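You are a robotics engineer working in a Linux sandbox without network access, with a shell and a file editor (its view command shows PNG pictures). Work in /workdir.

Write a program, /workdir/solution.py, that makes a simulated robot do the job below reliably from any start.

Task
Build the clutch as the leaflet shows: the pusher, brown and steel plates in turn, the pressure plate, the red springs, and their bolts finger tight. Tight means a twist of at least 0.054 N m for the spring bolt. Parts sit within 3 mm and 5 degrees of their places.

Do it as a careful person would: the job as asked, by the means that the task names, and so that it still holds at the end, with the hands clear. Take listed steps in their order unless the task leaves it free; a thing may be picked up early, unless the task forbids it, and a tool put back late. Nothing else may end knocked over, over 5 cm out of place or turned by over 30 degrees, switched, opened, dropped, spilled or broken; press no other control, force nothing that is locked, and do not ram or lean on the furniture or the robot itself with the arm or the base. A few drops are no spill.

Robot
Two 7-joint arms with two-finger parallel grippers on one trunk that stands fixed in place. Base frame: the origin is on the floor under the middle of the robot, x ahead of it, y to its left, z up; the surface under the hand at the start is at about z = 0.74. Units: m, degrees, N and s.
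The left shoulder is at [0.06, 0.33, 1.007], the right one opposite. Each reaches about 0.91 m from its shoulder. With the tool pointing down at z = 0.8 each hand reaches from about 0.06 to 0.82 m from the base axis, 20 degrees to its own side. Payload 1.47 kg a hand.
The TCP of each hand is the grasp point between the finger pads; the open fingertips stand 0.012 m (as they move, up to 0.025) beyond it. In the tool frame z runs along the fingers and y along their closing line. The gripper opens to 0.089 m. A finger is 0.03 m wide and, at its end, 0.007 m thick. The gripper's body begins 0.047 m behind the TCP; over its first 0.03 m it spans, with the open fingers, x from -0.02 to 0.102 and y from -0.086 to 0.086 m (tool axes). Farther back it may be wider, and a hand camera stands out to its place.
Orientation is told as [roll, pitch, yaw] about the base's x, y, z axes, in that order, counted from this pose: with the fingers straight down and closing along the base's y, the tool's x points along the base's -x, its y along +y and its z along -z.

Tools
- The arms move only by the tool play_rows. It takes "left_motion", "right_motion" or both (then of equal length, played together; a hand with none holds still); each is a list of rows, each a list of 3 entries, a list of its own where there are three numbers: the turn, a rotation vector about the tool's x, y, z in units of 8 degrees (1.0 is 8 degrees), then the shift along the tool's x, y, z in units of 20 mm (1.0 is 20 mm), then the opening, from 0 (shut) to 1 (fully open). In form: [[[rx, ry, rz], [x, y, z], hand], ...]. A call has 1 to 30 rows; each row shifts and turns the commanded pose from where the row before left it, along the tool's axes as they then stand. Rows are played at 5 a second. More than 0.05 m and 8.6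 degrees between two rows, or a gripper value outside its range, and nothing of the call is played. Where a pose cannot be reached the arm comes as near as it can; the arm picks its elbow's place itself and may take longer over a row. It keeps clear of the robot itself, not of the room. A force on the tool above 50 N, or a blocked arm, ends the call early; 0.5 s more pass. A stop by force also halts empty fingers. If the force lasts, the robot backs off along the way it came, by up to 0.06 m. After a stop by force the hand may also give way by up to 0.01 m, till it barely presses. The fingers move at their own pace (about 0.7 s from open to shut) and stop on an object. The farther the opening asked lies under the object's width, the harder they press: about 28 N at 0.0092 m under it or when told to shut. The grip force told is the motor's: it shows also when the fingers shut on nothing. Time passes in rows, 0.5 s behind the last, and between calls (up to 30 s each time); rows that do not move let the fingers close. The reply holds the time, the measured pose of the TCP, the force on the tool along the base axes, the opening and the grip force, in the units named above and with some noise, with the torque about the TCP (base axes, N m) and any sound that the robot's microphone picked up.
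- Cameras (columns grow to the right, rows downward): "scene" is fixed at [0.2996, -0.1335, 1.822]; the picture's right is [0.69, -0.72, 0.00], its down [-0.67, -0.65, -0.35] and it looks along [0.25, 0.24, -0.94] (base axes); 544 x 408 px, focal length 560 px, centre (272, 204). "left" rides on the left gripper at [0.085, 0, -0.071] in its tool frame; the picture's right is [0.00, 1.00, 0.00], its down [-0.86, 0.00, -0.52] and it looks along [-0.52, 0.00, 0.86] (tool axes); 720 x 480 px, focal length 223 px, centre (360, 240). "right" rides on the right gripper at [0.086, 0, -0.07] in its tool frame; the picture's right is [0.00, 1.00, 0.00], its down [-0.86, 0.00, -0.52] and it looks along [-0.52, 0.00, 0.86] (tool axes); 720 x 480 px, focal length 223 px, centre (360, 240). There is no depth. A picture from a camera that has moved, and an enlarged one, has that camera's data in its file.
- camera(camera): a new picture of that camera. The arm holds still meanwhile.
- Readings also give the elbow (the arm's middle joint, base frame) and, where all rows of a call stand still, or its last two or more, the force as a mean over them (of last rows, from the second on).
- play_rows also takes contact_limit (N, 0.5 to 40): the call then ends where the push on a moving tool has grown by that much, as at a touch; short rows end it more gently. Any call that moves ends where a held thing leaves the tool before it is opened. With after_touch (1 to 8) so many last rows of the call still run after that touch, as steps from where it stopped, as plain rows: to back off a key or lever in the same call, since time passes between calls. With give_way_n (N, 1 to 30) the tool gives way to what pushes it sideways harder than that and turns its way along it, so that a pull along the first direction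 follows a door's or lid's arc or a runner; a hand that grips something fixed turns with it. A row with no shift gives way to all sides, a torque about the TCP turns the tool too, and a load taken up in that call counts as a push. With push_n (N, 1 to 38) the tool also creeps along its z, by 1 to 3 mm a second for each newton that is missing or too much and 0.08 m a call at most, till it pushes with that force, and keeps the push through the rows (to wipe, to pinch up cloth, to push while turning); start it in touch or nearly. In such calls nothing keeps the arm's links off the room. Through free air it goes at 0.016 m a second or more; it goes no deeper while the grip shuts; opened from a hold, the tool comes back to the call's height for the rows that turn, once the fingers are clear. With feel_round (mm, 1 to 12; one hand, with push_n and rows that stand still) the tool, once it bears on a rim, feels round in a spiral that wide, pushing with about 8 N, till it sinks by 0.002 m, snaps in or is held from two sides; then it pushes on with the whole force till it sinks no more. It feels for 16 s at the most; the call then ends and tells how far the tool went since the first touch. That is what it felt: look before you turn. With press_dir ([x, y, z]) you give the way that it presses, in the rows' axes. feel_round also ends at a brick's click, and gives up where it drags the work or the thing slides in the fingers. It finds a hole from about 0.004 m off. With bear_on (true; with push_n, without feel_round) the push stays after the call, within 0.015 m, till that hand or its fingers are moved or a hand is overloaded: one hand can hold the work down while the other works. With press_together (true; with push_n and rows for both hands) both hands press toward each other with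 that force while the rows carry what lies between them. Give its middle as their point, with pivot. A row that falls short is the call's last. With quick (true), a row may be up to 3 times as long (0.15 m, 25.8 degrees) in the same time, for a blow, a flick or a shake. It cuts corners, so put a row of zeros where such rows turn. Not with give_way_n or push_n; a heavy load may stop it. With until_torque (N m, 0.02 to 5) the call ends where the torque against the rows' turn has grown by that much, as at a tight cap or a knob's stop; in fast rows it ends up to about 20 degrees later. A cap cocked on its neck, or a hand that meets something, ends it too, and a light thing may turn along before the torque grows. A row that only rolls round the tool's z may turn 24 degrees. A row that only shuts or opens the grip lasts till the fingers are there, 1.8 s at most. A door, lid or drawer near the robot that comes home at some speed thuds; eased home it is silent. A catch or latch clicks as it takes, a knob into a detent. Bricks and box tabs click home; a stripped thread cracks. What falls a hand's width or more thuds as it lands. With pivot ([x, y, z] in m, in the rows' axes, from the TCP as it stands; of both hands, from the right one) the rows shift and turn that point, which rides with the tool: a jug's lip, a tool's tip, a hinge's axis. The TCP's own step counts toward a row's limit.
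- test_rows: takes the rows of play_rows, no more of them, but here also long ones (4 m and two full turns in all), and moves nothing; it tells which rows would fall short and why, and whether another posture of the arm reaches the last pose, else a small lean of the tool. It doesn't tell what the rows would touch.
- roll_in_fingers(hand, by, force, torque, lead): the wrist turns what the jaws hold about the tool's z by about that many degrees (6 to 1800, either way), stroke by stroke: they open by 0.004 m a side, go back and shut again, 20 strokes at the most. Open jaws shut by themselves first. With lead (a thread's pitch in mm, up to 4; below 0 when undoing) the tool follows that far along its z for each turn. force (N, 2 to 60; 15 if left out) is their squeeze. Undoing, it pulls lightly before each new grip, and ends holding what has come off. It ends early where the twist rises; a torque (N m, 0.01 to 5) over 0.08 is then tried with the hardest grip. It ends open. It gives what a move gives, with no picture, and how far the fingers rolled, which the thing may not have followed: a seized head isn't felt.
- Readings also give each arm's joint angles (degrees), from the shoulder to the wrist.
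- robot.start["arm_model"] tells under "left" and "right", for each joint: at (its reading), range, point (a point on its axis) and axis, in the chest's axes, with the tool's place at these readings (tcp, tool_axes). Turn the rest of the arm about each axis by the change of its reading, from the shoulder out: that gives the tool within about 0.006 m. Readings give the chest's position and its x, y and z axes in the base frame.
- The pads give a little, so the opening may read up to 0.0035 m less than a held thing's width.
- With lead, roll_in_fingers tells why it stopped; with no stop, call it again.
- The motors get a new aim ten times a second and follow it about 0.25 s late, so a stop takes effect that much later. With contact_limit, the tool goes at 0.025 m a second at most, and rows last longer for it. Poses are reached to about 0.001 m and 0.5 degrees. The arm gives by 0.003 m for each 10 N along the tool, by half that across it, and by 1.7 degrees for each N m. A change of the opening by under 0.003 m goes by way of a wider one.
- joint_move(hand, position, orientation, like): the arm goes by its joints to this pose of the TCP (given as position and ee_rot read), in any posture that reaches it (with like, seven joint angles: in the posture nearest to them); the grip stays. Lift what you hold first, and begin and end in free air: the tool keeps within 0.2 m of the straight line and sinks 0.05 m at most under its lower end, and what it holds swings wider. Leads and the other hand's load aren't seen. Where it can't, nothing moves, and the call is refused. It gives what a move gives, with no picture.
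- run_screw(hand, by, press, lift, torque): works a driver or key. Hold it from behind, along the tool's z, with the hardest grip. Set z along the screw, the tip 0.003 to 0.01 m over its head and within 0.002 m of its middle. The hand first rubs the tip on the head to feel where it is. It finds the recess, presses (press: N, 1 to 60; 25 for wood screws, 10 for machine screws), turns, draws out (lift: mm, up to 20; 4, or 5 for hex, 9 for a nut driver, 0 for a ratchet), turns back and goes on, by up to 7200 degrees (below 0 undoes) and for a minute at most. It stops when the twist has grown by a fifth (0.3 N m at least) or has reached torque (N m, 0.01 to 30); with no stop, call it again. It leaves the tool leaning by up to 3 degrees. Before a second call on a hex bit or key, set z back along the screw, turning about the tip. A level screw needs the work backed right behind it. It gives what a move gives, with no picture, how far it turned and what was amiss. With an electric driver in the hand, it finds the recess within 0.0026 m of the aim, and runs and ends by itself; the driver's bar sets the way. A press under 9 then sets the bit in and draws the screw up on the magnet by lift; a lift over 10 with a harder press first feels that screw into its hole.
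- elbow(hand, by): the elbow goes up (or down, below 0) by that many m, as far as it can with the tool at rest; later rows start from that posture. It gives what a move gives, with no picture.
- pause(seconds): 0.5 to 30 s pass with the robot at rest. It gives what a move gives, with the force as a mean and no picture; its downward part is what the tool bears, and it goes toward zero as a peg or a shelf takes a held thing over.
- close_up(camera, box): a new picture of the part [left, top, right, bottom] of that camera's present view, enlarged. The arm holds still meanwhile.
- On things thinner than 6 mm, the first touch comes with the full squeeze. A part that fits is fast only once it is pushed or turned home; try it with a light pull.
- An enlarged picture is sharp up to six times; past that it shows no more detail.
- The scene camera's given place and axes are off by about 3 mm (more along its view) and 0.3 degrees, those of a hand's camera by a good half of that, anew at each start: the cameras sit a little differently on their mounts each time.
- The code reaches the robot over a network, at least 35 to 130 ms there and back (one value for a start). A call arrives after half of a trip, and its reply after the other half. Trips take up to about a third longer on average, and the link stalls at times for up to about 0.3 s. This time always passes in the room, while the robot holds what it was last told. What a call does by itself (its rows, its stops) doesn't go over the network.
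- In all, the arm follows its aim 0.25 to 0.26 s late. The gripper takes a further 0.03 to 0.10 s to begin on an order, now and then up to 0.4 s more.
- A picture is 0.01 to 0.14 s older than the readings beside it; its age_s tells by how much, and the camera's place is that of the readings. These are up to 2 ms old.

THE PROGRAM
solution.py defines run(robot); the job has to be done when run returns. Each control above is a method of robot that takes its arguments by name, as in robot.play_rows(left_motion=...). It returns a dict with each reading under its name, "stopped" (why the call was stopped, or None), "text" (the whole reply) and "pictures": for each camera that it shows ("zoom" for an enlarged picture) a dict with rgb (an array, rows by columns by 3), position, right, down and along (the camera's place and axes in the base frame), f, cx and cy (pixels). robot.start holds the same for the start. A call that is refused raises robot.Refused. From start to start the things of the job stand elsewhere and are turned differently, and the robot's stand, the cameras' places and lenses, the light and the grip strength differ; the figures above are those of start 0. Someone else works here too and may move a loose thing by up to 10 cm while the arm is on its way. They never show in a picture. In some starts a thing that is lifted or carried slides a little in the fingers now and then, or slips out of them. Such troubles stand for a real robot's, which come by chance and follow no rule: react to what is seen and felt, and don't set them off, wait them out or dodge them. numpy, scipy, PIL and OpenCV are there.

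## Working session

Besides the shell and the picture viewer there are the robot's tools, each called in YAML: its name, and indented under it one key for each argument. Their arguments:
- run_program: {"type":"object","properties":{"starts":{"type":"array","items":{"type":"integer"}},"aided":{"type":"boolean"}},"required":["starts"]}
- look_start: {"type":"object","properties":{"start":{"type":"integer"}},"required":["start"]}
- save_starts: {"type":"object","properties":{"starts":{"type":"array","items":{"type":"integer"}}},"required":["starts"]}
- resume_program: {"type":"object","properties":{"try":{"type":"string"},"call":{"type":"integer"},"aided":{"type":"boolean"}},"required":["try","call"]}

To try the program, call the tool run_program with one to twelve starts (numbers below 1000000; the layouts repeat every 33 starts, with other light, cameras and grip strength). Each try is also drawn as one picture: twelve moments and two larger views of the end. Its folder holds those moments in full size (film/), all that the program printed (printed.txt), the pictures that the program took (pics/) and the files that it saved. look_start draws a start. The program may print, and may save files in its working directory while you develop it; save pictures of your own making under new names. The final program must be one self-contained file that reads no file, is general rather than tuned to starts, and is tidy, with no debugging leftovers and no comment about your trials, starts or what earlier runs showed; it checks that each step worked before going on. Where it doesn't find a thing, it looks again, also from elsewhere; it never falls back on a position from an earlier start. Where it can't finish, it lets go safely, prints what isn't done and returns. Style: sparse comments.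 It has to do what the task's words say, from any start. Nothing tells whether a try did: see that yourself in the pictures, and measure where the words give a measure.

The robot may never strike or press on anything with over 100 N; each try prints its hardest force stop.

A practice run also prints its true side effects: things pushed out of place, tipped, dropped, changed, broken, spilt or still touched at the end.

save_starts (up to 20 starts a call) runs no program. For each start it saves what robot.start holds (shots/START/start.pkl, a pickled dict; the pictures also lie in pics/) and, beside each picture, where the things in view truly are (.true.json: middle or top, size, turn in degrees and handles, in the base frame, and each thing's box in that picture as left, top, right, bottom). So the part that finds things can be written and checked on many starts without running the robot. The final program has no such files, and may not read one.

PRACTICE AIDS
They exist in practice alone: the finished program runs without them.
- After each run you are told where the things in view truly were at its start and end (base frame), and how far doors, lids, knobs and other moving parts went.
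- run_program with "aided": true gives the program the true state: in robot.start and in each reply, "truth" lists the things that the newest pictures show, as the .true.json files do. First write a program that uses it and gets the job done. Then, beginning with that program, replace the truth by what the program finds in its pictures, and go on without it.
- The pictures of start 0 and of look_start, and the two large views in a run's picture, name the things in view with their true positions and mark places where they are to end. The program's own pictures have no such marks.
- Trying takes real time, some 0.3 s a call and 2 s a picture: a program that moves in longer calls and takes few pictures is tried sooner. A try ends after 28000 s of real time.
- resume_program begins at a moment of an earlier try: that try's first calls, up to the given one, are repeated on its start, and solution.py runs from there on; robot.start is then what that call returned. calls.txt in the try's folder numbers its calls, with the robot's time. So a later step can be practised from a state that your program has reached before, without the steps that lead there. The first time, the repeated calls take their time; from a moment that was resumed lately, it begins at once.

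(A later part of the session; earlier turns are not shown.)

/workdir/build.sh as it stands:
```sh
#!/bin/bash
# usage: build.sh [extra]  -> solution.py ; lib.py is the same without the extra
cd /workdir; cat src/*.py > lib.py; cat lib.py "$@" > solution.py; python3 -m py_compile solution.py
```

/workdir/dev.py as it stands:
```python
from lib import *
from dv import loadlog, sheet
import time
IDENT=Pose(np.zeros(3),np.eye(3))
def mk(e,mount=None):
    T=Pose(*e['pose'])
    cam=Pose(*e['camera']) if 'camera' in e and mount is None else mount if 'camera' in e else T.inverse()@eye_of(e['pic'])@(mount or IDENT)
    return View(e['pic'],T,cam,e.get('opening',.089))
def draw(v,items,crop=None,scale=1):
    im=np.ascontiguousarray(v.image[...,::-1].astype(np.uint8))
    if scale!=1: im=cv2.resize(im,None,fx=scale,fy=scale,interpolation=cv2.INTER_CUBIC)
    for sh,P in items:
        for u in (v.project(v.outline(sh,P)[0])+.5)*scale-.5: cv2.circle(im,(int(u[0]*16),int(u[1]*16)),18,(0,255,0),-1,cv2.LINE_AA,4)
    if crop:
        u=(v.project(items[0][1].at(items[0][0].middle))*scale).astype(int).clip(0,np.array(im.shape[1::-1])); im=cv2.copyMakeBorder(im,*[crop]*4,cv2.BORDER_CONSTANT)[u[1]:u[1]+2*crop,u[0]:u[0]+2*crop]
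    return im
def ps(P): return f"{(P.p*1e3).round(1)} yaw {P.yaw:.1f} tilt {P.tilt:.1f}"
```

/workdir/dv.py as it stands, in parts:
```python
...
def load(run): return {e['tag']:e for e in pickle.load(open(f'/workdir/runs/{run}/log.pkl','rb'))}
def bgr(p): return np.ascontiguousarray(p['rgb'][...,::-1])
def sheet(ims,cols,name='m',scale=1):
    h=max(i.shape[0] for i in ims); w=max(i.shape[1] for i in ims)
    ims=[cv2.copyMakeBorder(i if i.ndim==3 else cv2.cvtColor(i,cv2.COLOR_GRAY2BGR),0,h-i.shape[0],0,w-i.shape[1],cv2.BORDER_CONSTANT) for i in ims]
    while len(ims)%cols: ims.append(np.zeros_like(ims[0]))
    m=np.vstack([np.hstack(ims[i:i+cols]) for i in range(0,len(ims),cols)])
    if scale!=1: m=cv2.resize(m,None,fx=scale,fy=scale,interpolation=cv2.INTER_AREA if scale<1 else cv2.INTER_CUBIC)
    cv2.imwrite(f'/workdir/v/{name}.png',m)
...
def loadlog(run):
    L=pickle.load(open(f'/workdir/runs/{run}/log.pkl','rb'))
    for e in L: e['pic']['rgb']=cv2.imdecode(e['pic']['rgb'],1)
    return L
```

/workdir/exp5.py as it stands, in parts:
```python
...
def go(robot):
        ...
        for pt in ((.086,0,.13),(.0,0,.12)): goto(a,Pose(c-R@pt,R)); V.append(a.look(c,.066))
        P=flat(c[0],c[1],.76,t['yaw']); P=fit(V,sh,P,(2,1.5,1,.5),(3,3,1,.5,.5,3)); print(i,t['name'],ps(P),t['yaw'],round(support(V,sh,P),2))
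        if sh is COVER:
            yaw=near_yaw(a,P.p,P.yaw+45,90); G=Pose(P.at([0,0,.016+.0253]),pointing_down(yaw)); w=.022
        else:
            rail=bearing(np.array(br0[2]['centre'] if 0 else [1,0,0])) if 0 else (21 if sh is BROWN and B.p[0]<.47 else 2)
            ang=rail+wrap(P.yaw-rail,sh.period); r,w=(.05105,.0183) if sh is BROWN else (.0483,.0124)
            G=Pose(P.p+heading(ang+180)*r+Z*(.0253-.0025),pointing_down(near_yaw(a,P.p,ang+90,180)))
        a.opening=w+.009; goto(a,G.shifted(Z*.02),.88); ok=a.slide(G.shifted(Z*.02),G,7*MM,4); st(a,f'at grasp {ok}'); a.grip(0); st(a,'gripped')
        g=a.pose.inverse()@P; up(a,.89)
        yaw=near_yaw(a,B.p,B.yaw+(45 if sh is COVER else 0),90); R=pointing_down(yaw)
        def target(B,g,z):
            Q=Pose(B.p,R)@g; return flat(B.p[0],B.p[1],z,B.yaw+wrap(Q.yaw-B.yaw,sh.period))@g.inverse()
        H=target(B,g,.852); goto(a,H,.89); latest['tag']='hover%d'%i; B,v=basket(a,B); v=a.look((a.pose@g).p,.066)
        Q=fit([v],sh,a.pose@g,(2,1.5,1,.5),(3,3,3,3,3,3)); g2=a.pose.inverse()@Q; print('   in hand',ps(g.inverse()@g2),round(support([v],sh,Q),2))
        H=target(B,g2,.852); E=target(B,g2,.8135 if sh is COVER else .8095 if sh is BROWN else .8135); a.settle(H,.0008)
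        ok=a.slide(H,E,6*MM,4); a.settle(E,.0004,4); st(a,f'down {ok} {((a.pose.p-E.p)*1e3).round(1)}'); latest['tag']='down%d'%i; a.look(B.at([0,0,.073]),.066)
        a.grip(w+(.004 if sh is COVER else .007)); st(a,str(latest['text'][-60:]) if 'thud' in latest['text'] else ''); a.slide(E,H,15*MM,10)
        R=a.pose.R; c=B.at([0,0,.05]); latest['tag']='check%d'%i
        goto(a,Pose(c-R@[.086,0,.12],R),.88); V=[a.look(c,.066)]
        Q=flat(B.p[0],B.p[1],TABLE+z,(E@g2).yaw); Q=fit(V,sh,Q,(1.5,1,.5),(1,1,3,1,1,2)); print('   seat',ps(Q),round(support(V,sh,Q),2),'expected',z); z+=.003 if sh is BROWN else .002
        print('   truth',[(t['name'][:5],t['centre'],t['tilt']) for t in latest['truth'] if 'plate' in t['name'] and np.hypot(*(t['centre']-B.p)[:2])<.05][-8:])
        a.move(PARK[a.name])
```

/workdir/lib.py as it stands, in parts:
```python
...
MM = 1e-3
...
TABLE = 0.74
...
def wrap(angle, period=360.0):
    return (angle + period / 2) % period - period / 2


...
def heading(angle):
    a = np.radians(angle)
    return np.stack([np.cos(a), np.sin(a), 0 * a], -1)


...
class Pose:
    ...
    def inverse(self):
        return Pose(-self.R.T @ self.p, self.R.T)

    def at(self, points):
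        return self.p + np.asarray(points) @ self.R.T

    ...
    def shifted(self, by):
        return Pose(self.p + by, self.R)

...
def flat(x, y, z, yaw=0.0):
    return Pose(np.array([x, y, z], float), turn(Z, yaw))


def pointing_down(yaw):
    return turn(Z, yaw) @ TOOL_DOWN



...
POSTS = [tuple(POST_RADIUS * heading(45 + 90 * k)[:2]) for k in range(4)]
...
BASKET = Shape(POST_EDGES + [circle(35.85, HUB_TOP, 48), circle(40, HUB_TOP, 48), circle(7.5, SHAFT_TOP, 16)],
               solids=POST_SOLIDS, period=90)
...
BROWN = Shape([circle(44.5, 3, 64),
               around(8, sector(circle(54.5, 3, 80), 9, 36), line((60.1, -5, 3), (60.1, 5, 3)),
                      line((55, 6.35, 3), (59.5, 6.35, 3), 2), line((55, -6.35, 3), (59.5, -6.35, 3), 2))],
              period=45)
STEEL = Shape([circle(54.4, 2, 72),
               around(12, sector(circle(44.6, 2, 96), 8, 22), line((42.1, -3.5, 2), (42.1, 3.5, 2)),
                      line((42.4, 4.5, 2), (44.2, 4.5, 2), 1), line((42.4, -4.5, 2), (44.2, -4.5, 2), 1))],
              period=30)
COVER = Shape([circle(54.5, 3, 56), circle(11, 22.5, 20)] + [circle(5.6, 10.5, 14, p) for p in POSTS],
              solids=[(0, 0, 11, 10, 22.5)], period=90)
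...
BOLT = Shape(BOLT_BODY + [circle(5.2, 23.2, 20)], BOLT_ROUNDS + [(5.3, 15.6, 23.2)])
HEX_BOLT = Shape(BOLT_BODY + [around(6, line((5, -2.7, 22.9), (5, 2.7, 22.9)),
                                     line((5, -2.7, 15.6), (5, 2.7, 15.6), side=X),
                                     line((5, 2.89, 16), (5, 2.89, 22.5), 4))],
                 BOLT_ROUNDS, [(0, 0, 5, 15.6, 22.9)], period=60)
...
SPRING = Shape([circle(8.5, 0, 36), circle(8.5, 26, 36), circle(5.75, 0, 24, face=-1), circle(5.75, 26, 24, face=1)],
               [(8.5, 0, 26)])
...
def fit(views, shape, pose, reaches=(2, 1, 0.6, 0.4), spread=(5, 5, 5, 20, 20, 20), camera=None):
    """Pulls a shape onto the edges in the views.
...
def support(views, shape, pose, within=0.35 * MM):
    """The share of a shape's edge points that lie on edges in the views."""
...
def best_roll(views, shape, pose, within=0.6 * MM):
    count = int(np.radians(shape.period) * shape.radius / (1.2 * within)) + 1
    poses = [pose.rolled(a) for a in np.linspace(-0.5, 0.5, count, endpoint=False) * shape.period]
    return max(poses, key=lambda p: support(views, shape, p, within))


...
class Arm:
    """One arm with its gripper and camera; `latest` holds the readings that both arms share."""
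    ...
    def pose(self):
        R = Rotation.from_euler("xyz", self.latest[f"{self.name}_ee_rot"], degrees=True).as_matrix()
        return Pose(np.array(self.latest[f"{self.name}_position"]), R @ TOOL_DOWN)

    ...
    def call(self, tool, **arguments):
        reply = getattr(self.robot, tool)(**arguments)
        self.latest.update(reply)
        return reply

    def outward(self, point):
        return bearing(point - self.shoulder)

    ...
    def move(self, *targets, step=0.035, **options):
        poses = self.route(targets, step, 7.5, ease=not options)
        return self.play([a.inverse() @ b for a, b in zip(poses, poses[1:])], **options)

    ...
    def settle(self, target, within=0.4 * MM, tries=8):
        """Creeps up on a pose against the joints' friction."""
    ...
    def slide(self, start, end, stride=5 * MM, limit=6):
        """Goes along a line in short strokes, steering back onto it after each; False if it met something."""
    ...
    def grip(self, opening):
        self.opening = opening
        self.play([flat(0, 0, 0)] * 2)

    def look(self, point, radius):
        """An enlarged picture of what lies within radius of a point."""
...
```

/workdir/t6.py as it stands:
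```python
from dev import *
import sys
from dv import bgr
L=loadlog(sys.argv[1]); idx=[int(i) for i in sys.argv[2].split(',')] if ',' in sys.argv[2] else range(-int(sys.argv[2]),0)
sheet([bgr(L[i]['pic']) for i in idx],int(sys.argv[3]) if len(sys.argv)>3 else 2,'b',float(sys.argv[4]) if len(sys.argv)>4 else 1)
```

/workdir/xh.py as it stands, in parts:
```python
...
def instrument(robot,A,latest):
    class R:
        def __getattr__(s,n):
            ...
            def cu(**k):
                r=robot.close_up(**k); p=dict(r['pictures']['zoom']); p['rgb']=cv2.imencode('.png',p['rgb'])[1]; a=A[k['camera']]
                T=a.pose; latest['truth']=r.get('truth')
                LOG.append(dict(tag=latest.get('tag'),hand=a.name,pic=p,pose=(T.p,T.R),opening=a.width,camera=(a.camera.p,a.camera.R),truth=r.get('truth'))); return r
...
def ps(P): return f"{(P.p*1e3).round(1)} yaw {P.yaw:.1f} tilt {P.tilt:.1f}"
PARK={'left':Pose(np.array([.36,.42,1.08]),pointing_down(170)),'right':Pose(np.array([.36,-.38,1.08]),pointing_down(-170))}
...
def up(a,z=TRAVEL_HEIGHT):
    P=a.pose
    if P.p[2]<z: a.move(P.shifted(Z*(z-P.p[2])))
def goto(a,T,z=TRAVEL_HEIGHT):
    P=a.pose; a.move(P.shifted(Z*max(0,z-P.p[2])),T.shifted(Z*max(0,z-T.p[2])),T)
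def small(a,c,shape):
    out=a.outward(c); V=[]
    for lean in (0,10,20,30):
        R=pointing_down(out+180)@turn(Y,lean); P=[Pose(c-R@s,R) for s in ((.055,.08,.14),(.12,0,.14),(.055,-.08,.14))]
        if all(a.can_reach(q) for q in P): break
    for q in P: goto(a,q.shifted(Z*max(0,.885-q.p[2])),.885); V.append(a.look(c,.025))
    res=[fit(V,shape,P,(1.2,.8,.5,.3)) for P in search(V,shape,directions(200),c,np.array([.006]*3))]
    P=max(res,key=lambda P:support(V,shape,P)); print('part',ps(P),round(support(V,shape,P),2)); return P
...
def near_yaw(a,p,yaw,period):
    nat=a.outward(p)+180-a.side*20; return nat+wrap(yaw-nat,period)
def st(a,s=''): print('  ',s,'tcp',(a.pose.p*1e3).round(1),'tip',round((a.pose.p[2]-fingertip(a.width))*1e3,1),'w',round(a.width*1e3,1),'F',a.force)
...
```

run_program:
  starts: [0]
  aided: true

```text
start 0: the program ran to its end; ended at 61 s after 52 calls; force stops 0; side effects: none; picture: runs/018_start0/film.png
truly, at the start (base frame, m): clutch basket middle [0.465, 0.119, 0.788], turned 180.0 degrees; friction plate middle [0.421, 0.454, 0.761], turned -69.0 degrees; friction plate middle [0.472, 0.324, 0.761], turned -60.0 degrees; friction plate middle [0.552, 0.505, 0.761], turned -83.0 degrees; friction plate middle [0.603, 0.374, 0.761], turned -64.0 degrees; steel plate middle [0.504, -0.086, 0.761], turned -81.0 degrees; steel plate middle [0.51, -0.226, 0.761], turned -92.0 degrees; steel plate middle [0.644, -0.08, 0.761], turned -76.0 degrees; pressure plate middle [0.65, -0.22, 0.771], turned -78.0 degrees; clutch pusher middle [0.758, 0.352, 0.751], turned -86.0 degrees; clutch spring middle [0.582, 0.091, 0.753], turned 64.0 degrees; clutch spring middle [0.676, 0.036, 0.761], turned 126.0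 degrees; clutch spring middle [0.757, -0.027, 0.753], turned 117.0 degrees; clutch spring middle [0.585, 0.038, 0.753], turned 5.0 degrees; spring bolt middle [0.702, 0.071, 0.758], turned -115.0 degrees; spring bolt middle [0.698, 0.18, 0.76], turned -160.0 degrees
truly, at the end (base frame, m): clutch basket middle [0.465, 0.119, 0.788], turned 180.0 degrees; friction plate middle [0.421, 0.454, 0.761], turned -69.0 degrees; friction plate middle [0.472, 0.324, 0.761], turned -60.0 degrees; friction plate middle [0.552, 0.505, 0.761], turned -83.0 degrees; friction plate middle [0.603, 0.374, 0.761], turned -64.0 degrees; steel plate middle [0.504, -0.086, 0.761], turned -81.0 degrees; steel plate middle [0.51, -0.226, 0.761], turned -92.0 degrees; steel plate middle [0.644, -0.08, 0.761], turned -76.0 degrees; pressure plate middle [0.65, -0.22, 0.771], turned -78.0 degrees; clutch pusher middle [0.758, 0.352, 0.751], turned -86.0 degrees; clutch spring middle [0.582, 0.091, 0.753], turned 64.0 degrees; clutch spring middle [0.676, 0.036, 0.761], turned 126.0 degrees; clutch spring middle [0.757, -0.027, 0.753], turned 117.0 degrees; clutch spring middle [0.585, 0.038, 0.753], turned 5.0 degrees; spring bolt middle [0.702, 0.071, 0.758], turned -115.0 degrees; spring bolt middle [0.698, 0.18, 0.76], turned -160.0 degrees
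1], [-0.0004, 1.0, 0.0001], [0.0001, 0.0001, -1.0]]}}
cfg 90 90 [-0. -1. -0.] [-0. -0.  1.]
True None [ 0.0008 -0.001  -0.0016] [111.2, -68.0, -87.8, 140.6, 52.4, 25.1, -129.0] [0.2052, 0.5612, 1.1189]
0.08 True None [-0.0003 -0.001   0.0002] [ 0.0009 -0.0012 -0.0009] [0.  0.3 0.7] [96.1, -76.8, -89.0, 144.6, 25.3, 31.6, -109.1]
0.04 True None [ 0.0004  0.0002 -0.0006] [ 0.0009 -0.0011 -0.001 ] [ 0.  -0.2  0.1] [103.3, -78.9, -88.6, 144.3, 26.6, 24.3, -110.5]
0.02 True None [-0.0009  0.0006  0.0001] [ 0.0009 -0.0011 -0.0009] [ 1.  -0.2  0.1] [107.3, -80.0, -88.3, 144.1, 27.1, 20.0, -111.2]
0.01 True None [-0.0001 -0.0006  0.0002] [ 0.0009 -0.0011 -0.0009] [-0.3  0.  -0.2] [109.2, -80.5, -88.0, 144.0, 27.4, 18.1, -111.3]
0.004 True None [ 0.0005  0.0003 -0.    ] [ 0.0009 -0.0012 -0.001 ] [ 0.  -0.2  0.6] [110.5, -80.8, -88.1, 143.3, 27.4, 17.8, -111.3]
cfg 60 60 [-0.   -0.87 -0.5 ] [-0.   -0.5   0.87]
True None [-0.0004  0.0004  0.0002] [99.9, -33.7, -71.5, 137.3, 42.3, 32.2, -98.5] [0.1351, 0.4667, 1.2609]
0.08 True None [-0.0002  0.0001  0.0002] [-0.0003  0.0005  0.0003] [-0.4  0.1 -0.2] [89.1, -47.5, -72.1, 140.6, 19.6, 37.9, -88.0]
0.04 True None [ 0.0002 -0.0002 -0.0004] [-0.0003  0.0004  0.0003] [0.7 1.1 0. ] [96.0, -45.7, -72.6, 140.1, 22.2, 32.4, -86.9]
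0.02 True None [-0.0002  0.0003  0.0004] [-0.0004  0.0004  0.0002] [ 0.  -1.  -0.6] [100.7, -45.0, -74.2, 139.0, 23.4, 30.4, -86.8]
0.01 True None [-0.0003 -0.0003 -0.    ] [-0.0004  0.0004  0.0002] [ 0.2 -0.2  0.7] [102.2, -44.7, -74.0, 139.4, 24.1, 27.9, -86.8]
0.004 True None [-0.0003  0.0005 -0.0008] [-0.0004  0.0004  0.0002] [ 0.4 -0.7 -0.8] [103.4, -43.9, -74.3, 138.7, 24.3, 27.8, -86.2]
cfg 45 90 [-0.   -0.71 -0.71] [-0.   -0.71  0.71]
True None [-0.0003 -0.0002 -0.0002] [91.5, -21.5, -61.9, 131.2, 31.8, 40.9, -83.6] [0.1072, 0.4134, 1.291]
0.08 True None [-0.0005  0.0003 -0.0006] [-0.0001  0.     -0.0002] [ 0.  -0.2  0. ] [96.3, -77.3, -89.4, 144.3, 25.1, 31.9, -109.6]
0.04 True None [-0.0002 -0.      0.0004] [-0.0001  0.     -0.0002] [ 0.2 -0.4  0.1] [103.5, -79.0, -88.5, 144.6, 26.5, 23.7, -110.8]
0.02 True None [-0.     -0.0006  0.0006] [-0.0001 -0.0001 -0.0003] [-0.3  0.5 -0.6] [107.3, -79.7, -88.1, 144.2, 27.2, 20.0, -110.8]
0.01 True None [-0.      0.0006 -0.0001] [-0.0001 -0.0001 -0.0003] [ 0.  -0.1  0.6] [109.2, -80.5, -88.2, 143.7, 27.5, 18.4, -111.0]
0.004 True None [-0.     -0.     -0.0004] [-0.0001 -0.0001 -0.0003] [ 0.3 -0.4  0. ] [110.4, -80.9, -88.1, 143.6, 27.4, 17.2, -111.6]
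```

```bash
cd /workdir && head -c 1500 runs/018_start0/printed.txt; ls runs/018_start0/pics; python3 - <<'E'
from dev import *
from dv import bgr
import glob
L=loadlog('018_start0')
sc=sorted(glob.glob('runs/018_start0/pics/*scene.png'))
sheet([bgr(L[0]['pic']),bgr(L[1]['pic']),cv2.imread(sc[-3]),bgr(L[2]['pic']),bgr(L[3]['pic']),cv2.imread(sc[-2])],3,'b',.6)
E
```

```text
{'left': {'at': [75.75, -23.24, -52.91, 120.98, -19.08, 74.4, -149.46], 'range': [[-175.0, 175.0], [-116.0, 118.0], [-175.0, 175.0], [-3.0, 181.0], [-175.0, 175.0], [-95.0, 178.0], [-175.0, 175.0]], 'point': [[0.06, 0.33, 0.0], [0.06, 0.33, 0.0], [0.0315, 0.4421, 0.2692], [0.0793, 0.4242, 0.2817], [0.3933, 0.2685, 0.2602], [0.3933, 0.2685, 0.2602], [0.4588, 0.23, 0.1632]], 'axis': [[0.0, 0.0, -1.0], [0.9692, 0.2461, 0.0], [0.0971, -0.3825, -0.9188], [0.4041, 0.8588, -0.3148], [-0.8298, 0.489, 0.2689], [0.5077, 0.8615, 0.0001], [-0.0001, -0.0001, 1.0]], 'slides': [False, False, False, False, False, False, False], 'tcp': [0.4588, 0.23, 0.0134], 'tool_axes': [[-1.0, -0.0004, -0.0001], [-0.0004, 1.0, 0.0001], [0.0001, 0.0001, -1.0]]}}
cfg 90 90 [-0. -1. -0.] [-0. -0.  1.]
True None [ 0.0008 -0.001  -0.0016] [111.2, -68.0, -87.8, 140.6, 52.4, 25.1, -129.0] [0.2052, 0.5612, 1.1189]
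0.08 True None [-0.0003 -0.001   0.0002] [ 0.0009 -0.0012 -0.0009] [0.  0.3 0.7] [96.1, -76.8, -89.0, 144.6, 25.3, 31.6, -109.1]
0.04 True None [ 0.0004  0.0002 -0.0006] [ 0.0009 -0.0011 -0.001 ] [ 0.  -0.2  0.1] [103.3, -78.9, -88.6, 144.3, 26.6, 24.3, -110.5]
0.02 True None [-0.0009  0.0006  0.0001] [ 0.0009 -0.0011 -0.0009] [ 1.  -0.2  0.1] [107.3, -80.0, -88.3, 144.1, 27.1, 20.0, -111.2]
0.01 True None [-0.0001 -0.0006  0.0002] [ 0.0009 -0.0011 -0.0009] [-0.3  0.  -0.2] [109.2, -80.5, -88.0, 144.0, 27.4, 18.1, -111.3]
0.004 True None [ 0.0005  0.0003 -0.    ] [ 0.0009 -0.0012 -0.001 ] [ 0.  -0.2  0.6000_left.json
000_left.png
000_right.json
000_right.png
000_scene.json
000_scene.png
019_zoom.json
019_zoom.png
020_zoom.json
020_zoom.png
021_scene.json
021_scene.png
037_zoom.json
037_zoom.png
038_zoom.json
038_zoom.png
039_scene.json
039_scene.png
055_zoom.json
055_zoom.png
056_zoom.json
056_zoom.png
057_scene.json
057_scene.png
```

View /workdir/v/b.png

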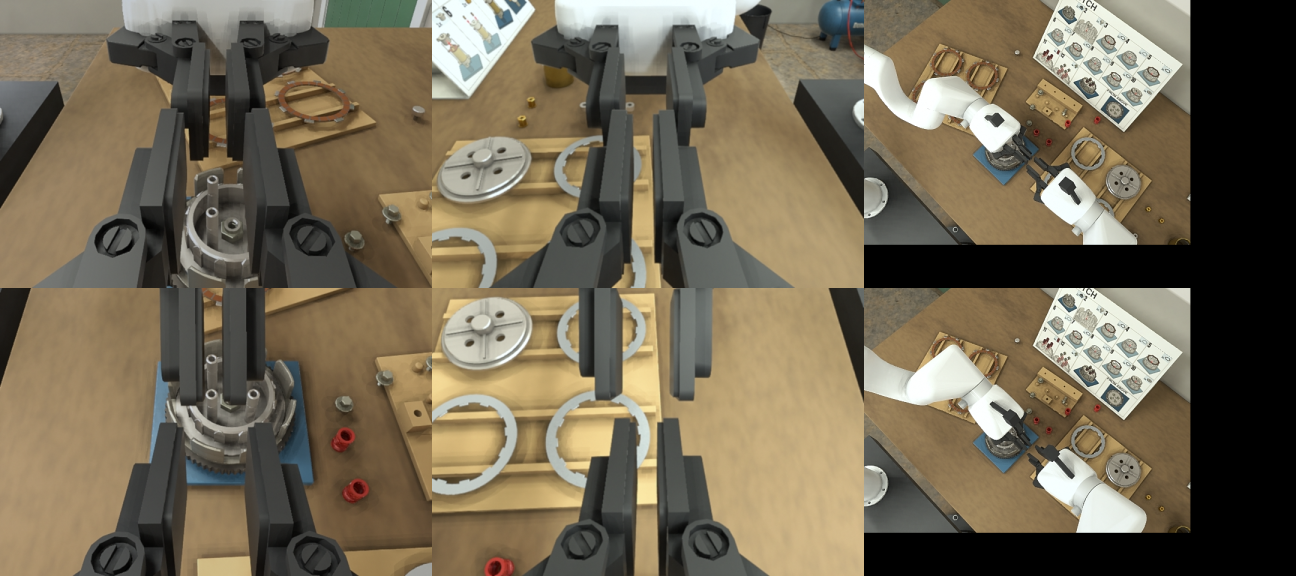

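```bash
cd /workdir && cat > exp6.py <<'E'
def basket(a,B):
    v=a.look(B.at([0,0,.073]),.062); B=fit([v],BASKET,B,(2,1.5,1,.5),(3,3,.05,.01,.01,3)); print('   basket',ps(B),round(support([v],BASKET,B),2)); return B,v
def resume(robot,f):
    cams,Bp,BR,start=pickle.load(open(f,'rb'))
    latest=dict(start); latest.update(robot.start)
    class R0:
        def __getattr__(s,n): return start if n=='start' else getattr(robot,n)
    A={h:Arm(R0(),h,latest) for h in ('left','right')}; instrument(robot,A,latest)
    for h in A: A[h].camera=Pose(*cams[h])
    return latest,A,start['truth'],Pose(Bp,BR)
def go(robot):
    latest,A,T,B=resume(robot,'/workdir/state5_470.pkl')
    z=.0435+.011
    for i,(sh,c,yaw,rail,a) in enumerate([(STEEL,(.504,-.086),-81,2.5,A['right']),(STEEL,(.644,-.08),-76,2.5,A['right']),(BROWN,(.421,.454),-69,21,A['left']),(COVER,(.65,-.22),-78,2.5,A['right'])]):
        c=np.array([*c,.761]); R=pointing_down(a.outward(c)+180-a.side*20); V=[]; latest['tag']='tray%d'%i
        for pt in ((.086,0,.13),(.0,0,.12)): goto(a,Pose(c-R@pt,R)); V.append(a.look(c,.066))
        P=flat(c[0],c[1],.76,yaw); P=fit(V,sh,P,(2,1.5,1,.5),(3,3,1,.5,.5,3)); print(i,ps(P),round(support(V,sh,P),2))
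        if sh is COVER:
            yaw=near_yaw(a,P.p,P.yaw+45,90); G=Pose(P.at([0,0,.015+.0253]),pointing_down(yaw)); w=.022
        else:
            d=6.5 if sh is BROWN else 3
            ang=rail+np.clip(wrap(P.yaw-rail,sh.period),-d,d); r,w=(.05105,.0183) if sh is BROWN else (.0478,.0134); print('  psi',wrap(P.yaw-ang,sh.period))
            G=Pose(P.p+heading(ang+180)*r+Z*(.0253-.0022),pointing_down(near_yaw(a,P.p,ang+90,180)))
        a.opening=w+.007; goto(a,G.shifted(Z*.02),.88); ok=a.slide(G.shifted(Z*.02),G,7*MM,4); st(a,f'at grasp {ok}'); a.grip(0); st(a,'gripped')
        g=a.pose.inverse()@P; up(a,.89)
        yaw=near_yaw(a,B.p,B.yaw+(45 if sh is COVER else 0),90); R=pointing_down(yaw); seat=B.yaw+wrap((Pose(B.p,R)@g).yaw-B.yaw,sh.period)
        def target(B,g,z): return flat(B.p[0],B.p[1],z,B.yaw+wrap(seat-B.yaw,sh.period))@g.inverse()
        H=target(B,g,.852); goto(a,H,.89); latest['tag']='hover%d'%i; B,v=basket(a,B); v=a.look((a.pose@g).p,.066)
        Q=fit([v],sh,a.pose@g,(2,1.5,1,.5),(3,3,3,3,3,3)); g2=a.pose.inverse()@Q; print('   in hand',ps(g.inverse()@g2),round(support([v],sh,Q),2))
        H=target(B,g2,.852); E=target(B,g2,.8135); E=E.shifted(Z*((.8375 if sh is COVER else .811)+.0253-E.p[2]-(0.008 if sh is COVER else 0))); a.move(H); a.settle(H,.0008)
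        ok=a.slide(H,E,6*MM,4); a.settle(E,.0004,4); st(a,f'down {ok} {((a.pose.p-E.p)*1e3).round(1)}'); latest['tag']='down%d'%i; a.look(B.at([0,0,.073]),.066)
        a.grip(w+.004); st(a,str(latest['text'][-60:]) if 'thud' in latest['text'] else ''); a.slide(E,H,15*MM,10)
        R=a.pose.R; c=B.at([0,0,.05]); latest['tag']='check%d'%i
        goto(a,Pose(c-R@[.086,0,.12],R),.88); V=[a.look(c,.066)]
        Q=flat(B.p[0],B.p[1],TABLE+z,(E@g2).yaw); Q=fit(V,sh,Q,(1.5,1,.5),(1,1,3,1,1,2)); print('   seat',ps(Q),round(support(V,sh,Q),2),'expected',z); z+=.003 if sh is BROWN else .002
        print('   truth',[(t['name'][:5],t['centre'][2],t['tilt']) for t in latest['truth'] if 'plate' in t['name'] and np.hypot(*(t['centre']-B.p)[:2])<.05][-8:])
        if i: a.move(PARK[a.name])
    a=A['left']
    for sh,c,k in ((SPRING,(.582,.091,.753),0),(BOLT,(.590,.127,.752),0)):
        latest['tag']='small'; P=small(a,np.array(c),sh); P=flat(*P.at(sh.middle)[:2],TABLE)
        yaw=near_yaw(a,P.p,90,180); w,h=(.017,.018) if sh is SPRING else (.0115,.0166)
        if sh is BOLT:
            V=[a.look(np.array(c),.025)]; P=best_roll(V,HEX_BOLT,P); P=fit(V,HEX_BOLT,P,(.6,.4),(.3,.3,.1,.01,.01,10)); yaw=P.yaw+90+wrap(yaw-P.yaw-90,60); print(ps(P))
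        G=Pose(P.at([0,0,h+.0253]),pointing_down(yaw))
        a.opening=w+.008; goto(a,G.shifted(Z*.02),.88); ok=a.slide(G.shifted(Z*.02),G,7*MM,4); st(a,f'at grasp {ok}'); a.grip(0); st(a,'gripped')
        g=a.pose.inverse()@P; up(a,.89); R=pointing_down(near_yaw(a,B.p,B.yaw+45,90))
        def target(B,g,z):
            p=B.at([*(np.array(POSTS[k])*MM),0]); p[2]=z; return Pose(p,R@g.R)@g.inverse()
        H=target(B,g,.85); goto(a,H,.89); latest['tag']='hover'; B,v=basket(a,B); v=a.look((a.pose@g).at(sh.middle),.03)
        Q=fit([v],sh,a.pose@g,(2,1.5,1,.5),(3,3,1,3,3,.01)); g2=a.pose.inverse()@Q; print('   in hand',ps(g.inverse()@g2),round(support([v],sh,Q),2))
        g2=Pose(g2.p*[1,0,1],g.R)
        H=target(B,g2,.845); a.move(H); a.settle(H,.0004); E=target(B,g2,.8215 if sh is SPRING else .825)
        ok=a.slide(H,E,4*MM,4); st(a,f'down {ok} part {ps(a.pose@g2)}'); latest['tag']='down'; a.look(B.at([0,0,.09]),.045)
        if sh is BOLT:
            for j in range(5):
                r=a.call('roll_in_fingers',hand=a.name,by=1800,lead=1.0,torque=.1,force=15); print(r['text'][:r['text'].find('t:')][:500],{k:v for k,v in r.items() if not k.startswith(('left_','right_','chest','text','truth','pictures'))}); st(a)
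                a.opening=a.width; latest['tag']='roll'; a.look(B.at([0,0,.09]),.045)
                if r['stopped']: break
        else: a.grip(w+.005)
        a.move(a.pose.shifted(Z*.03)); c=B.at([0,0,.08]); goto(a,Pose(c-R@[.03,0,.1],R),.88); a.look(c,.06)
        print('   truth',[(t['name'],t['centre'],t['tilt']) for t in latest['truth'] if 'spring' in t['name'] and np.hypot(*(t['centre']-B.p)[:2])<.05][-8:])
    a.move(PARK[a.name])
E
./build.sh xh.py exp6.py
```

```text
(no output)
```

resume_program:
  try: "016_start0"
  call: 201
  aided: true

```text
start 0: the program crashed; ended at 291 s after 15 calls; force stops 0; side effects: cl steel0 is still touched; picture: runs/019_start0/film.png
truly, at the start (base frame, m): clutch basket middle [0.465, 0.119, 0.788], turned 180.0 degrees; friction plate middle [0.421, 0.454, 0.761], turned -69.0 degrees; friction plate middle [0.472, 0.324, 0.761], turned -60.0 degrees; friction plate middle [0.552, 0.505, 0.761], turned -83.0 degrees; friction plate middle [0.603, 0.374, 0.761], turned -64.0 degrees; steel plate middle [0.504, -0.086, 0.761], turned -81.0 degrees; steel plate middle [0.51, -0.226, 0.761], turned -92.0 degrees; steel plate middle [0.644, -0.08, 0.761], turned -76.0 degrees; pressure plate middle [0.65, -0.22, 0.771], turned -78.0 degrees; clutch pusher middle [0.758, 0.352, 0.751], turned -86.0 degrees; clutch spring middle [0.582, 0.091, 0.753], turned 64.0 degrees; clutch spring middle [0.676, 0.036, 0.761], turned 126.0 degrees; clutch spring middle [0.757, -0.027, 0.753], turned 117.0 degrees; clutch spring middle [0.585, 0.038, 0.753], turned 5.0 degrees; spring bolt middle [0.702, 0.071, 0.758], turned -115.0 degrees; spring bolt middle [0.698, 0.18, 0.76], turned -160.0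 degrees
truly, at the end (base frame, m): clutch basket middle [0.465, 0.119, 0.788], turned 180.0 degrees; friction plate middle [0.422, 0.454, 0.761], turned -69.0 degrees; friction plate middle [0.465, 0.119, 0.791], turned -180.0 degrees; friction plate middle [0.465, 0.12, 0.788], turned 180.0 degrees; friction plate middle [0.466, 0.119, 0.785], turned -180.0 degrees; steel plate middle [0.485, 0.028, 0.867], turned -131.0 degrees; steel plate middle [0.51, -0.226, 0.761], turned -92.0 degrees; steel plate middle [0.643, -0.08, 0.761], turned -75.0 degrees; pressure plate middle [0.65, -0.22, 0.771], turned -78.0 degrees; clutch pusher middle [0.758, 0.352, 0.751], turned -86.0 degrees; clutch spring middle [0.582, 0.091, 0.753], turned 64.0 degrees; clutch spring middle [0.676, 0.036, 0.761], turned 126.0 degrees; clutch spring middle [0.757, -0.027, 0.753], turned 117.0 degrees; clutch spring middle [0.585, 0.038, 0.753], turned 5.0 degrees; spring bolt middle [0.702, 0.071, 0.758], turned -115.0 degrees; spring bolt middle [0.698, 0.18, 0.76], turned -160.0 degrees
0 [504.4 -85.6 760. ] yaw -80.6 tilt 0.1 0.86
  psi 3.901146259294805
   at grasp True tcp [456.7 -90.3 782.6] tip 757.3 w 20.4 F [ 0.4 -0.1  0.5]
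   gripped tcp [456.6 -90.3 782.4] tip 757.2 w 12.8 F [ 0.1  1.1 -1. ]
   basket [465.2 118.5 740.1] yaw 179.8 tilt 0.0 0.72
   in hand [-3.5 -0.4  0.2] yaw 4.8 tilt 0.8 0.87
Traceback (most recent call last):
  File "solution.py", line 595, in run
    try: go(robot)
         ~~^^^^^^^
  File "solution.py", line 626, in go
    H=target(B,g2,.852); E=target(B,g2,.8135); E=E.shifted(Z*((.8375 if sh is COVER else .811)+.0253-E.p[2]-(0.008 if sh is COVER else 0))); a.move(H); a.settle(H,.0008)
                                                                                                                                                        ~~~~~~~~^^^^^^^^^
  File "solution.py", line 522, in settle
    self.play([Pose(gain * error.p, spin(0.7 * twist * twisted))])
    ~~~~~~~~~^^^^^^^^^^^^^^^^^^^^^^^^^^^^^^^^^^^^^^^^^^^^^^^^^^^^^
  File "solution.py", line 498, in play
    reply = self.call("play_rows", **{f"{self.name}_motion": rows[first:first + 30]}, **options)
  File "solution.py", line 453, in call
    reply = getattr(self.robot, tool)(**arguments)
Refused: row 1 steps farther than a row can; nothing moved
```

```bash
cd /workdir && python3 - <<'E'
s=open('exp6.py').read()
s=s.replace("seat=B.yaw+wrap((Pose(B.p,R)@g).yaw-B.yaw,sh.period)","seat=(Pose(B.p,R)@g).yaw; seat+=wrap(B.yaw-seat,sh.period)")
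s=s.replace("B.yaw+wrap(seat-B.yaw,sh.period))@","seat+wrap(B.yaw-seat,sh.period))@")
s=s.replace("(STEEL,(.644,-.08),-76,2.5,A['right']),","(STEEL,(.644,-.08),-76,2.5,A['right']),(STEEL,(.51,-.226),-92,2.5,A['right']),").replace("if i: a.move(PARK","if i>1: a.move(PARK").replace("z=.0435+.011","z=.0435+.009")
open('exp6.py','w').write(s)
E
./build.sh xh.py exp6.py
```

```text
(no output)
```

resume_program:
  try: "016_start0"
  call: 201
  aided: true

```text
start 0: the program crashed; ended at 304 s after 33 calls; force stops 0; side effects: cl steel0 is still touched; picture: runs/020_start0/film.png
truly, at the start (base frame, m): clutch basket middle [0.465, 0.119, 0.788], turned 180.0 degrees; friction plate middle [0.421, 0.454, 0.761], turned -69.0 degrees; friction plate middle [0.472, 0.324, 0.761], turned -60.0 degrees; friction plate middle [0.552, 0.505, 0.761], turned -83.0 degrees; friction plate middle [0.603, 0.374, 0.761], turned -64.0 degrees; steel plate middle [0.504, -0.086, 0.761], turned -81.0 degrees; steel plate middle [0.51, -0.226, 0.761], turned -92.0 degrees; steel plate middle [0.644, -0.08, 0.761], turned -76.0 degrees; pressure plate middle [0.65, -0.22, 0.771], turned -78.0 degrees; clutch pusher middle [0.758, 0.352, 0.751], turned -86.0 degrees; clutch spring middle [0.582, 0.091, 0.753], turned 64.0 degrees; clutch spring middle [0.676, 0.036, 0.761], turned 126.0 degrees; clutch spring middle [0.757, -0.027, 0.753], turned 117.0 degrees; clutch spring middle [0.585, 0.038, 0.753], turned 5.0 degrees; spring bolt middle [0.702, 0.071, 0.758], turned -115.0 degrees; spring bolt middle [0.698, 0.18, 0.76], turned -160.0 degrees
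truly, at the end (base frame, m): clutch basket middle [0.465, 0.119, 0.788], turned 180.0 degrees; friction plate middle [0.422, 0.454, 0.761], turned -69.0 degrees; friction plate middle [0.465, 0.119, 0.791], turned -180.0 degrees; friction plate middle [0.465, 0.12, 0.788], turned 180.0 degrees; friction plate middle [0.466, 0.119, 0.785], turned -180.0 degrees; steel plate middle [0.473, 0.079, 0.866], turned -90.0 degrees; steel plate middle [0.51, -0.226, 0.761], turned -92.0 degrees; steel plate middle [0.643, -0.08, 0.761], turned -75.0 degrees; pressure plate middle [0.65, -0.22, 0.771], turned -78.0 degrees; clutch pusher middle [0.758, 0.352, 0.751], turned -86.0 degrees; clutch spring middle [0.582, 0.091, 0.753], turned 64.0 degrees; clutch spring middle [0.676, 0.036, 0.761], turned 126.0 degrees; clutch spring middle [0.757, -0.027, 0.753], turned 117.0 degrees; clutch spring middle [0.585, 0.038, 0.753], turned 5.0 degrees; spring bolt middle [0.702, 0.071, 0.758], turned -115.0 degrees; spring bolt middle [0.698, 0.18, 0.76], turned -160.0 degrees
0 [504.4 -85.7 759.6] yaw -80.6 tilt 0.2 0.87
  psi 3.882701733642719
   at grasp True tcp [455.8 -90.3 782.5] tip 757.2 w 20.4 F [ 0.4 -0.1  0.5]
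   gripped tcp [455.9 -90.3 782.6] tip 757.4 w 12.4 F [ 0.1  1.3 -0.9]
   basket [465.3 118.7 740.1] yaw 179.9 tilt 0.0 0.66
   in hand [-0.  -0.5 -1.3] yaw -1.0 tilt 2.0 0.81
Traceback (most recent call last):
  File "solution.py", line 595, in run
    try: go(robot)
         ~~^^^^^^^
  File "solution.py", line 627, in go
    ok=a.slide(H,E,6*MM,4); a.settle(E,.0004,4); st(a,f'down {ok} {((a.pose.p-E.p)*1e3).round(1)}'); latest['tag']='down%d'%i; a.look(B.at([0,0,.073]),.066)
                            ~~~~~~~~^^^^^^^^^^^
  File "solution.py", line 522, in settle
    self.play([Pose(gain * error.p, spin(0.7 * twist * twisted))])
    ~~~~~~~~~^^^^^^^^^^^^^^^^^^^^^^^^^^^^^^^^^^^^^^^^^^^^^^^^^^^^^
  File "solution.py", line 498, in play
    reply = self.call("play_rows", **{f"{self.name}_motion": rows[first:first + 30]}, **options)
  File "solution.py", line 453, in call
    reply = getattr(self.robot, tool)(**arguments)
Refused: row 1 steps farther than a row can; nothing moved
```

```bash
cd /workdir && tail -34 runs/020_start0/calls.txt | cut -c1-150 | tail -22; ls runs/020_start0; python3 - <<'E'
from dev import *
L=loadlog('020_start0')
for e in L: print(e['tag'],ps(Pose(*e['pose'])))
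E
python3 t6.py 020_start0 2 2 .7
```

```text
212 289.4 s play_rows
213 289.4 s close_up
214 289.6 s close_up
215 290.5 s play_rows
216 291.3 s play_rows
217 292.0 s play_rows
218 292.9 s play_rows
219 293.6 s play_rows
220 294.4 s play_rows
221 295.1 s play_rows
222 295.9 s play_rows
223 296.6 s play_rows
224 297.4 s play_rows
225 298.1 s play_rows
226 298.9 s play_rows
227 299.6 s play_rows
228 300.5 s play_rows
229 301.2 s play_rows
230 302.0 s play_rows
231 302.8 s play_rows
232 303.5 s play_rows
233 304.2 s play_rows
calls.txt
film
film.png
log.pkl
pics
printed.txt
solution.py
tray0 [ 447.1 -150.4  891.3] yaw 48.7 tilt 179.8
tray0 [504.5 -85.4 880.4] yaw 48.7 tilt 180.0
hover0 [425.1  80.9 889.6] yaw 87.6 tilt 179.0
hover0 [425.1  80.9 889.6] yaw 87.6 tilt 179.0
```

View /workdir/v/b.png

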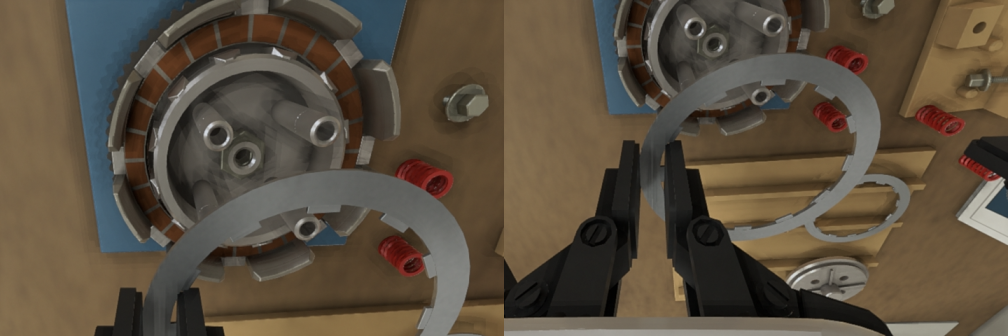

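```bash
cd /workdir && sed -i "s/    z=.0435+.009/    z=.0435+.009; A['left'].move(PARK['left'])/" exp6.py && ./build.sh xh.py exp6.py
```

```text
(no output)
```

resume_program:
  try: "016_start0"
  call: 201
  aided: true

```text
start 0: the program ran to its end; ended at 702 s after 251 calls; force stops 0; side effects: none; picture: runs/021_start0/film.png
truly, at the start (base frame, m): clutch basket middle [0.465, 0.119, 0.788], turned 180.0 degrees; friction plate middle [0.421, 0.454, 0.761], turned -69.0 degrees; friction plate middle [0.472, 0.324, 0.761], turned -60.0 degrees; friction plate middle [0.552, 0.505, 0.761], turned -83.0 degrees; friction plate middle [0.603, 0.374, 0.761], turned -64.0 degrees; steel plate middle [0.504, -0.086, 0.761], turned -81.0 degrees; steel plate middle [0.51, -0.226, 0.761], turned -92.0 degrees; steel plate middle [0.644, -0.08, 0.761], turned -76.0 degrees; pressure plate middle [0.65, -0.22, 0.771], turned -78.0 degrees; clutch pusher middle [0.758, 0.352, 0.751], turned -86.0 degrees; clutch spring middle [0.582, 0.091, 0.753], turned 64.0 degrees; clutch spring middle [0.676, 0.036, 0.761], turned 126.0 degrees; clutch spring middle [0.757, -0.027, 0.753], turned 117.0 degrees; clutch spring middle [0.585, 0.038, 0.753], turned 5.0 degrees; spring bolt middle [0.702, 0.071, 0.758], turned -115.0 degrees; spring bolt middle [0.698, 0.18, 0.76], turned -160.0 degrees
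truly, at the end (base frame, m): clutch basket middle [0.465, 0.119, 0.788], turned 180.0 degrees; friction plate middle [0.41, 0.467, 0.761], turned -62.0 degrees; friction plate middle [0.466, 0.119, 0.791], turned 180.0 degrees; friction plate middle [0.466, 0.119, 0.788], turned 180.0 degrees; friction plate middle [0.466, 0.119, 0.785], turned 180.0 degrees; steel plate middle [0.466, 0.119, 0.793], turned -89.0 degrees; steel plate middle [0.465, 0.119, 0.797], turned -90.0 degrees; steel plate middle [0.465, 0.119, 0.795], turned -90.0 degrees; pressure plate middle [0.464, 0.119, 0.812], turned -91.0 degrees; clutch pusher middle [0.758, 0.352, 0.751], turned -86.0 degrees; clutch spring middle [0.447, 0.101, 0.823], turned 110.0 degrees; clutch spring middle [0.676, 0.036, 0.761], turned 126.0 degrees; clutch spring middle [0.757, -0.027, 0.753], turned 117.0 degrees; clutch spring middle [0.585, 0.038, 0.753], turned 5.0 degrees; spring bolt middle [0.702, 0.071, 0.758], turned -115.0 degrees; spring bolt middle [0.698, 0.18, 0.76], turned -160.0 degrees
tilt 0.5 0.09
   down True [0.  0.3 0.6] tcp [415.9 119.9 836.9] tip 812.3 w 0.2 F [-0.5  0.   0.3]
    tcp [415.8 119.9 836.9] tip 811.6 w 22.1 F [0.8 0.4 0.3]
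   seat [465.2 119.2 794.7] yaw -90.2 tilt 1.2 0.49 expected 0.0585
   truth [('frict', 0.791, 0), ('frict', 0.788, 0), ('frict', 0.785, 0), ('steel', 0.793, 0), ('steel', 0.797, 0), ('steel', 0.795, 0)]
4 [ 650.3 -219.8  760.3] yaw -77.6 tilt 0.3 0.65
   at grasp True tcp [ 651.2 -219.8  800.8] tip 775.8 w 29.2 F [ 0.5 -0.5  0.6]
   gripped tcp [ 650.5 -220.2  800.2] tip 774.9 w 21.6 F [ 0.4 -1.  -0.3]
   basket [465.2 119.2 740.1] yaw -180.0 tilt 0.0 0.18
   in hand [ 0.1  0.5 -0.2] yaw -0.0 tilt 1.9 0.63
   down True [ 1.2 -1.3  0.7] tcp [465.1 116.9 855.5] tip 830.2 w 21.6 F [-2.6  2.3 -0.1]
    tcp [465.5 116.6 855.8] tip 830.6 w 25.5 F [-0.5  2.7  0.5]
   seat [465.2 118.7 798.4] yaw -90.2 tilt 0.5 0.52 expected 0.061500000000000006
   truth [('frict', 0.791, 0), ('frict', 0.788, 0), ('frict', 0.785, 0), ('steel', 0.793, 0), ('steel', 0.797, 0), ('steel', 0.795, 0), ('press', 0.812, 0)]
part [581.8  91.5 765.9] yaw -34.3 tilt 179.8 0.72
   at grasp True tcp [582.8  91.3 783.3] tip 758.1 w 25.0 F [-0.4 -0.8  0.2]
   gripped tcp [582.7  91.4 783.2] tip 757.9 w 15.8 F [-0.1 -0.1 -0.2]
   basket [465.  118.9 740.1] yaw 179.8 tilt 0.0 0.28
   in hand [ 1.  -0.1 -0. ] yaw -0.0 tilt 0.2 0.8
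   down True part [446.2 101.  821.1] yaw 45.0 tilt 0.2 tcp [446.2 100.8 864.3] tip 839.0 w 15.8 F [-0.2  0.2 -0.5]
   truth [('clutch spring', [0.447, 0.101, 0.823], 0)]
part [592.5 131.8 740.1] yaw 0.1 tilt 9.7 0.57
[590.3 132.1 740. ] yaw -27.9 tilt 0.0
   at grasp True tcp [590.2 132.2 781.2] tip 755.9 w 19.0 F [-0.1 -0.1 -0.2]
   gripped tcp [590.2 131.8 781.6] tip 756.4 w 11.2 F [-1.   0.6  0.2]
   basket [465.1 118.8 740.1] yaw 179.9 tilt 0.0 0.32
   in hand [-0.2 -0.4 -0.2] yaw 0.0 tilt 2.5 0.43
   down False part [447.2 100.9 828.6] yaw 16.9 tilt 0.2 tcp [447.1 101.  870.4] tip 845.2 w 11.2 F [0.3 0.1 0.2]
 {'stopped': None, 't': 605.4, 'fingers rolled': 1080.0, 'strokes': 7}
    tcp [446.5 101.4 867.1] tip 841.8 w 18.0 F [ 0.5  0.2 -1.3]
 {'stopped': None, 't': 672.7, 'fingers rolled': 1060.0, 'strokes': 7}
    tcp [447.2 101.  864.1] tip 838.8 w 18.0 F [-0.2 -0.2  0. ]
 {'stopped': 'the twist at the wrist rose to the torque asked for', 't': 695.0, 'fingers rolled': 57.0, 'strokes': 2}
    tcp [447.1 101.1 863.8] tip 838.5 w 18.0 F [ 0.2 -0.4 -0.7]
   truth [('clutch spring', [0.447, 0.101, 0.823], 0)]
```

```bash
cd /workdir && head -42 runs/021_start0/printed.txt | cut -c1-170; python3 - <<'E'
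from dev import *
from dv import bgr
L=loadlog('021_start0')
print([(i,e['tag']) for i,e in enumerate(L)][16:])
ix=[i for i,e in enumerate(L) if e['tag'] in('hover4','check4','roll')]+[len(L)-6,len(L)-5]
sheet([bgr(L[i]['pic']) for i in ix],3,'b',.62)
E
```

```text
0 [504.3 -85.8 759.8] yaw -80.7 tilt 0.2 0.92
  psi 3.843951724082544
   at grasp True tcp [457.  -90.5 783.4] tip 758.1 w 20.6 F [-0.7 -0.7  0.1]
   gripped tcp [457.  -90.4 783.3] tip 758.1 w 12.3 F [ 0.2 -0.6  0.6]
   basket [465.2 118.7 740.1] yaw -180.0 tilt 0.0 0.59
   in hand [ 0.1  0.8 -0.2] yaw -0.7 tilt 0.1 0.8
   down True [ 1.  -0.2  0.1] tcp [418.  121.1 836.4] tip 811.2 w 12.3 F [ 0.8 -0.4 -0.2]
    tcp [418.  121.1 836.4] tip 811.1 w 17.0 F [ 0.7  0.6 -0.3]
   seat [465.8 118.7 793.1] yaw -89.6 tilt 0.4 0.47 expected 0.0525
   truth [('frict', 0.791, 0), ('frict', 0.788, 0), ('frict', 0.785, 0), ('steel', 0.794, 0)]
1 [643.2 -80.  760. ] yaw -75.5 tilt 0.2 0.92
  psi 9.035643942514355
   at grasp True tcp [595.  -84.2 783.5] tip 758.2 w 20.5 F [0.4 0.3 0.2]
   gripped tcp [595.  -84.2 783.6] tip 758.4 w 12.9 F [-1.4  0.4  0.2]
   basket [465.5 118.8 740.1] yaw -180.0 tilt 0.0 0.6
   in hand [-3.7 -1.2 -0.4] yaw 4.0 tilt 0.1 0.85
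   down True [ 1.7 -1.6  9.2] tcp [421.  124.7 845.5] tip 820.3 w 12.9 F [ 0.3 -0.1 -0.1]
    tcp [421.  124.7 845.6] tip 820.3 w 17.6 F [ 1.  -0.2 -0.2]
   seat [464.7 119.4 794.3] yaw -90.1 tilt 0.3 0.57 expected 0.0545
   truth [('frict', 0.791, 0), ('frict', 0.788, 0), ('frict', 0.785, 0), ('steel', 0.794, 0), ('steel', 0.795, 0)]
2 [ 510.4 -225.5  759.7] yaw -91.5 tilt 0.4 0.86
  psi -1.0334961779576872
   at grasp True tcp [ 462.9 -225.9  782.3] tip 757.0 w 20.8 F [ 0.6  0.  -0.4]
   gripped tcp [ 462.9 -226.   782.2] tip 757.0 w 12.7 F [-0.6  0.2 -0.7]
   basket [465.5 118.8 740.1] yaw 179.9 tilt 0.0 0.63
   in hand [ 0.1  0.7 -0.1] yaw 0.1 tilt 0.4 0.82
   down True [ 0.1  0.1 -0.4] tcp [417.4 117.4 835.9] tip 810.7 w 12.7 F [-0.2  0.  -0.8]
    tcp [418.  118.  835.2] tip 809.9 w 17.2 F [-0.3 -0.5 -0.4]
   seat [465.1 119.1 795.9] yaw -90.2 tilt 0.2 0.65 expected 0.0565
   truth [('frict', 0.791, 0), ('frict', 0.788, 0), ('frict', 0.785, 0), ('steel', 0.793, 0), ('steel', 0.797, 0), ('steel', 0.795, 0)]
3 [421.7 453.9 760.2] yaw -68.7 tilt 0.0 0.58
  psi 0.0
   at grasp True tcp [374.5 435.5 783.2] tip 758.0 w 25.6 F [-0.8  0.4 -0.7]
   gripped tcp [374.6 435.5 783.2] tip 757.9 w 17.1 F [-0.4 -0.8 -0.6]
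   basket [465.3 118.9 740.1] yaw 180.0 tilt 0.0 0.81
   in hand [ 0.6 -1.2  0.8] yaw 0.4 tilt 0.5 0.09
   down True [0.  0.3 0.6] tcp [415.9 119.9 836.9] tip 812.3 w 0.2 F [-0.5  0.   0.3]
    tcp [415.8 119.9 836.9] tip 811.6 w 22.1 F [0.8 0.4 0.3]
   seat [465.2 119.2 794.7] yaw -90.2 tilt 1.2 0.49 expected 0.0585
   truth [('frict', 0.791, 0), ('frict', 0.788, 0), ('frict', 0.785, 0), ('steel', 0.793, 0), ('steel', 0.797, 0), ('steel', 0.795, 0)]
4 [ 650.3 -219.8  760.3] yaw -77.6 tilt 0.3 0.65
   at grasp True tcp [ 651.2 -219.8  800.8] tip 775.8 w 29.2 F [ 0.5 -0.5  0.6]
[(16, 'down2'), (17, 'check2'), (18, 'tray3'), (19, 'tray3'), (20, 'hover3'), (21, 'hover3'), (22, 'down3'), (23, 'check3'), (24, 'tray4'), (25, 'tray4'), (26, 'hover4'), (27, 'hover4'), (28, 'down4'), (29, 'check4'), (30, 'small'), (31, 'small'), (32, 'small'), (33, 'hover'), (34, 'hover'), (35, 'down'), (36, 'down'), (37, 'small'), (38, 'small'), (39, 'small'), (40, 'small'), (41, 'hover'), (42, 'hover'), (43, 'down'), (44, 'roll'), (45, 'roll'), (46, 'roll'), (47, 'roll')]
```

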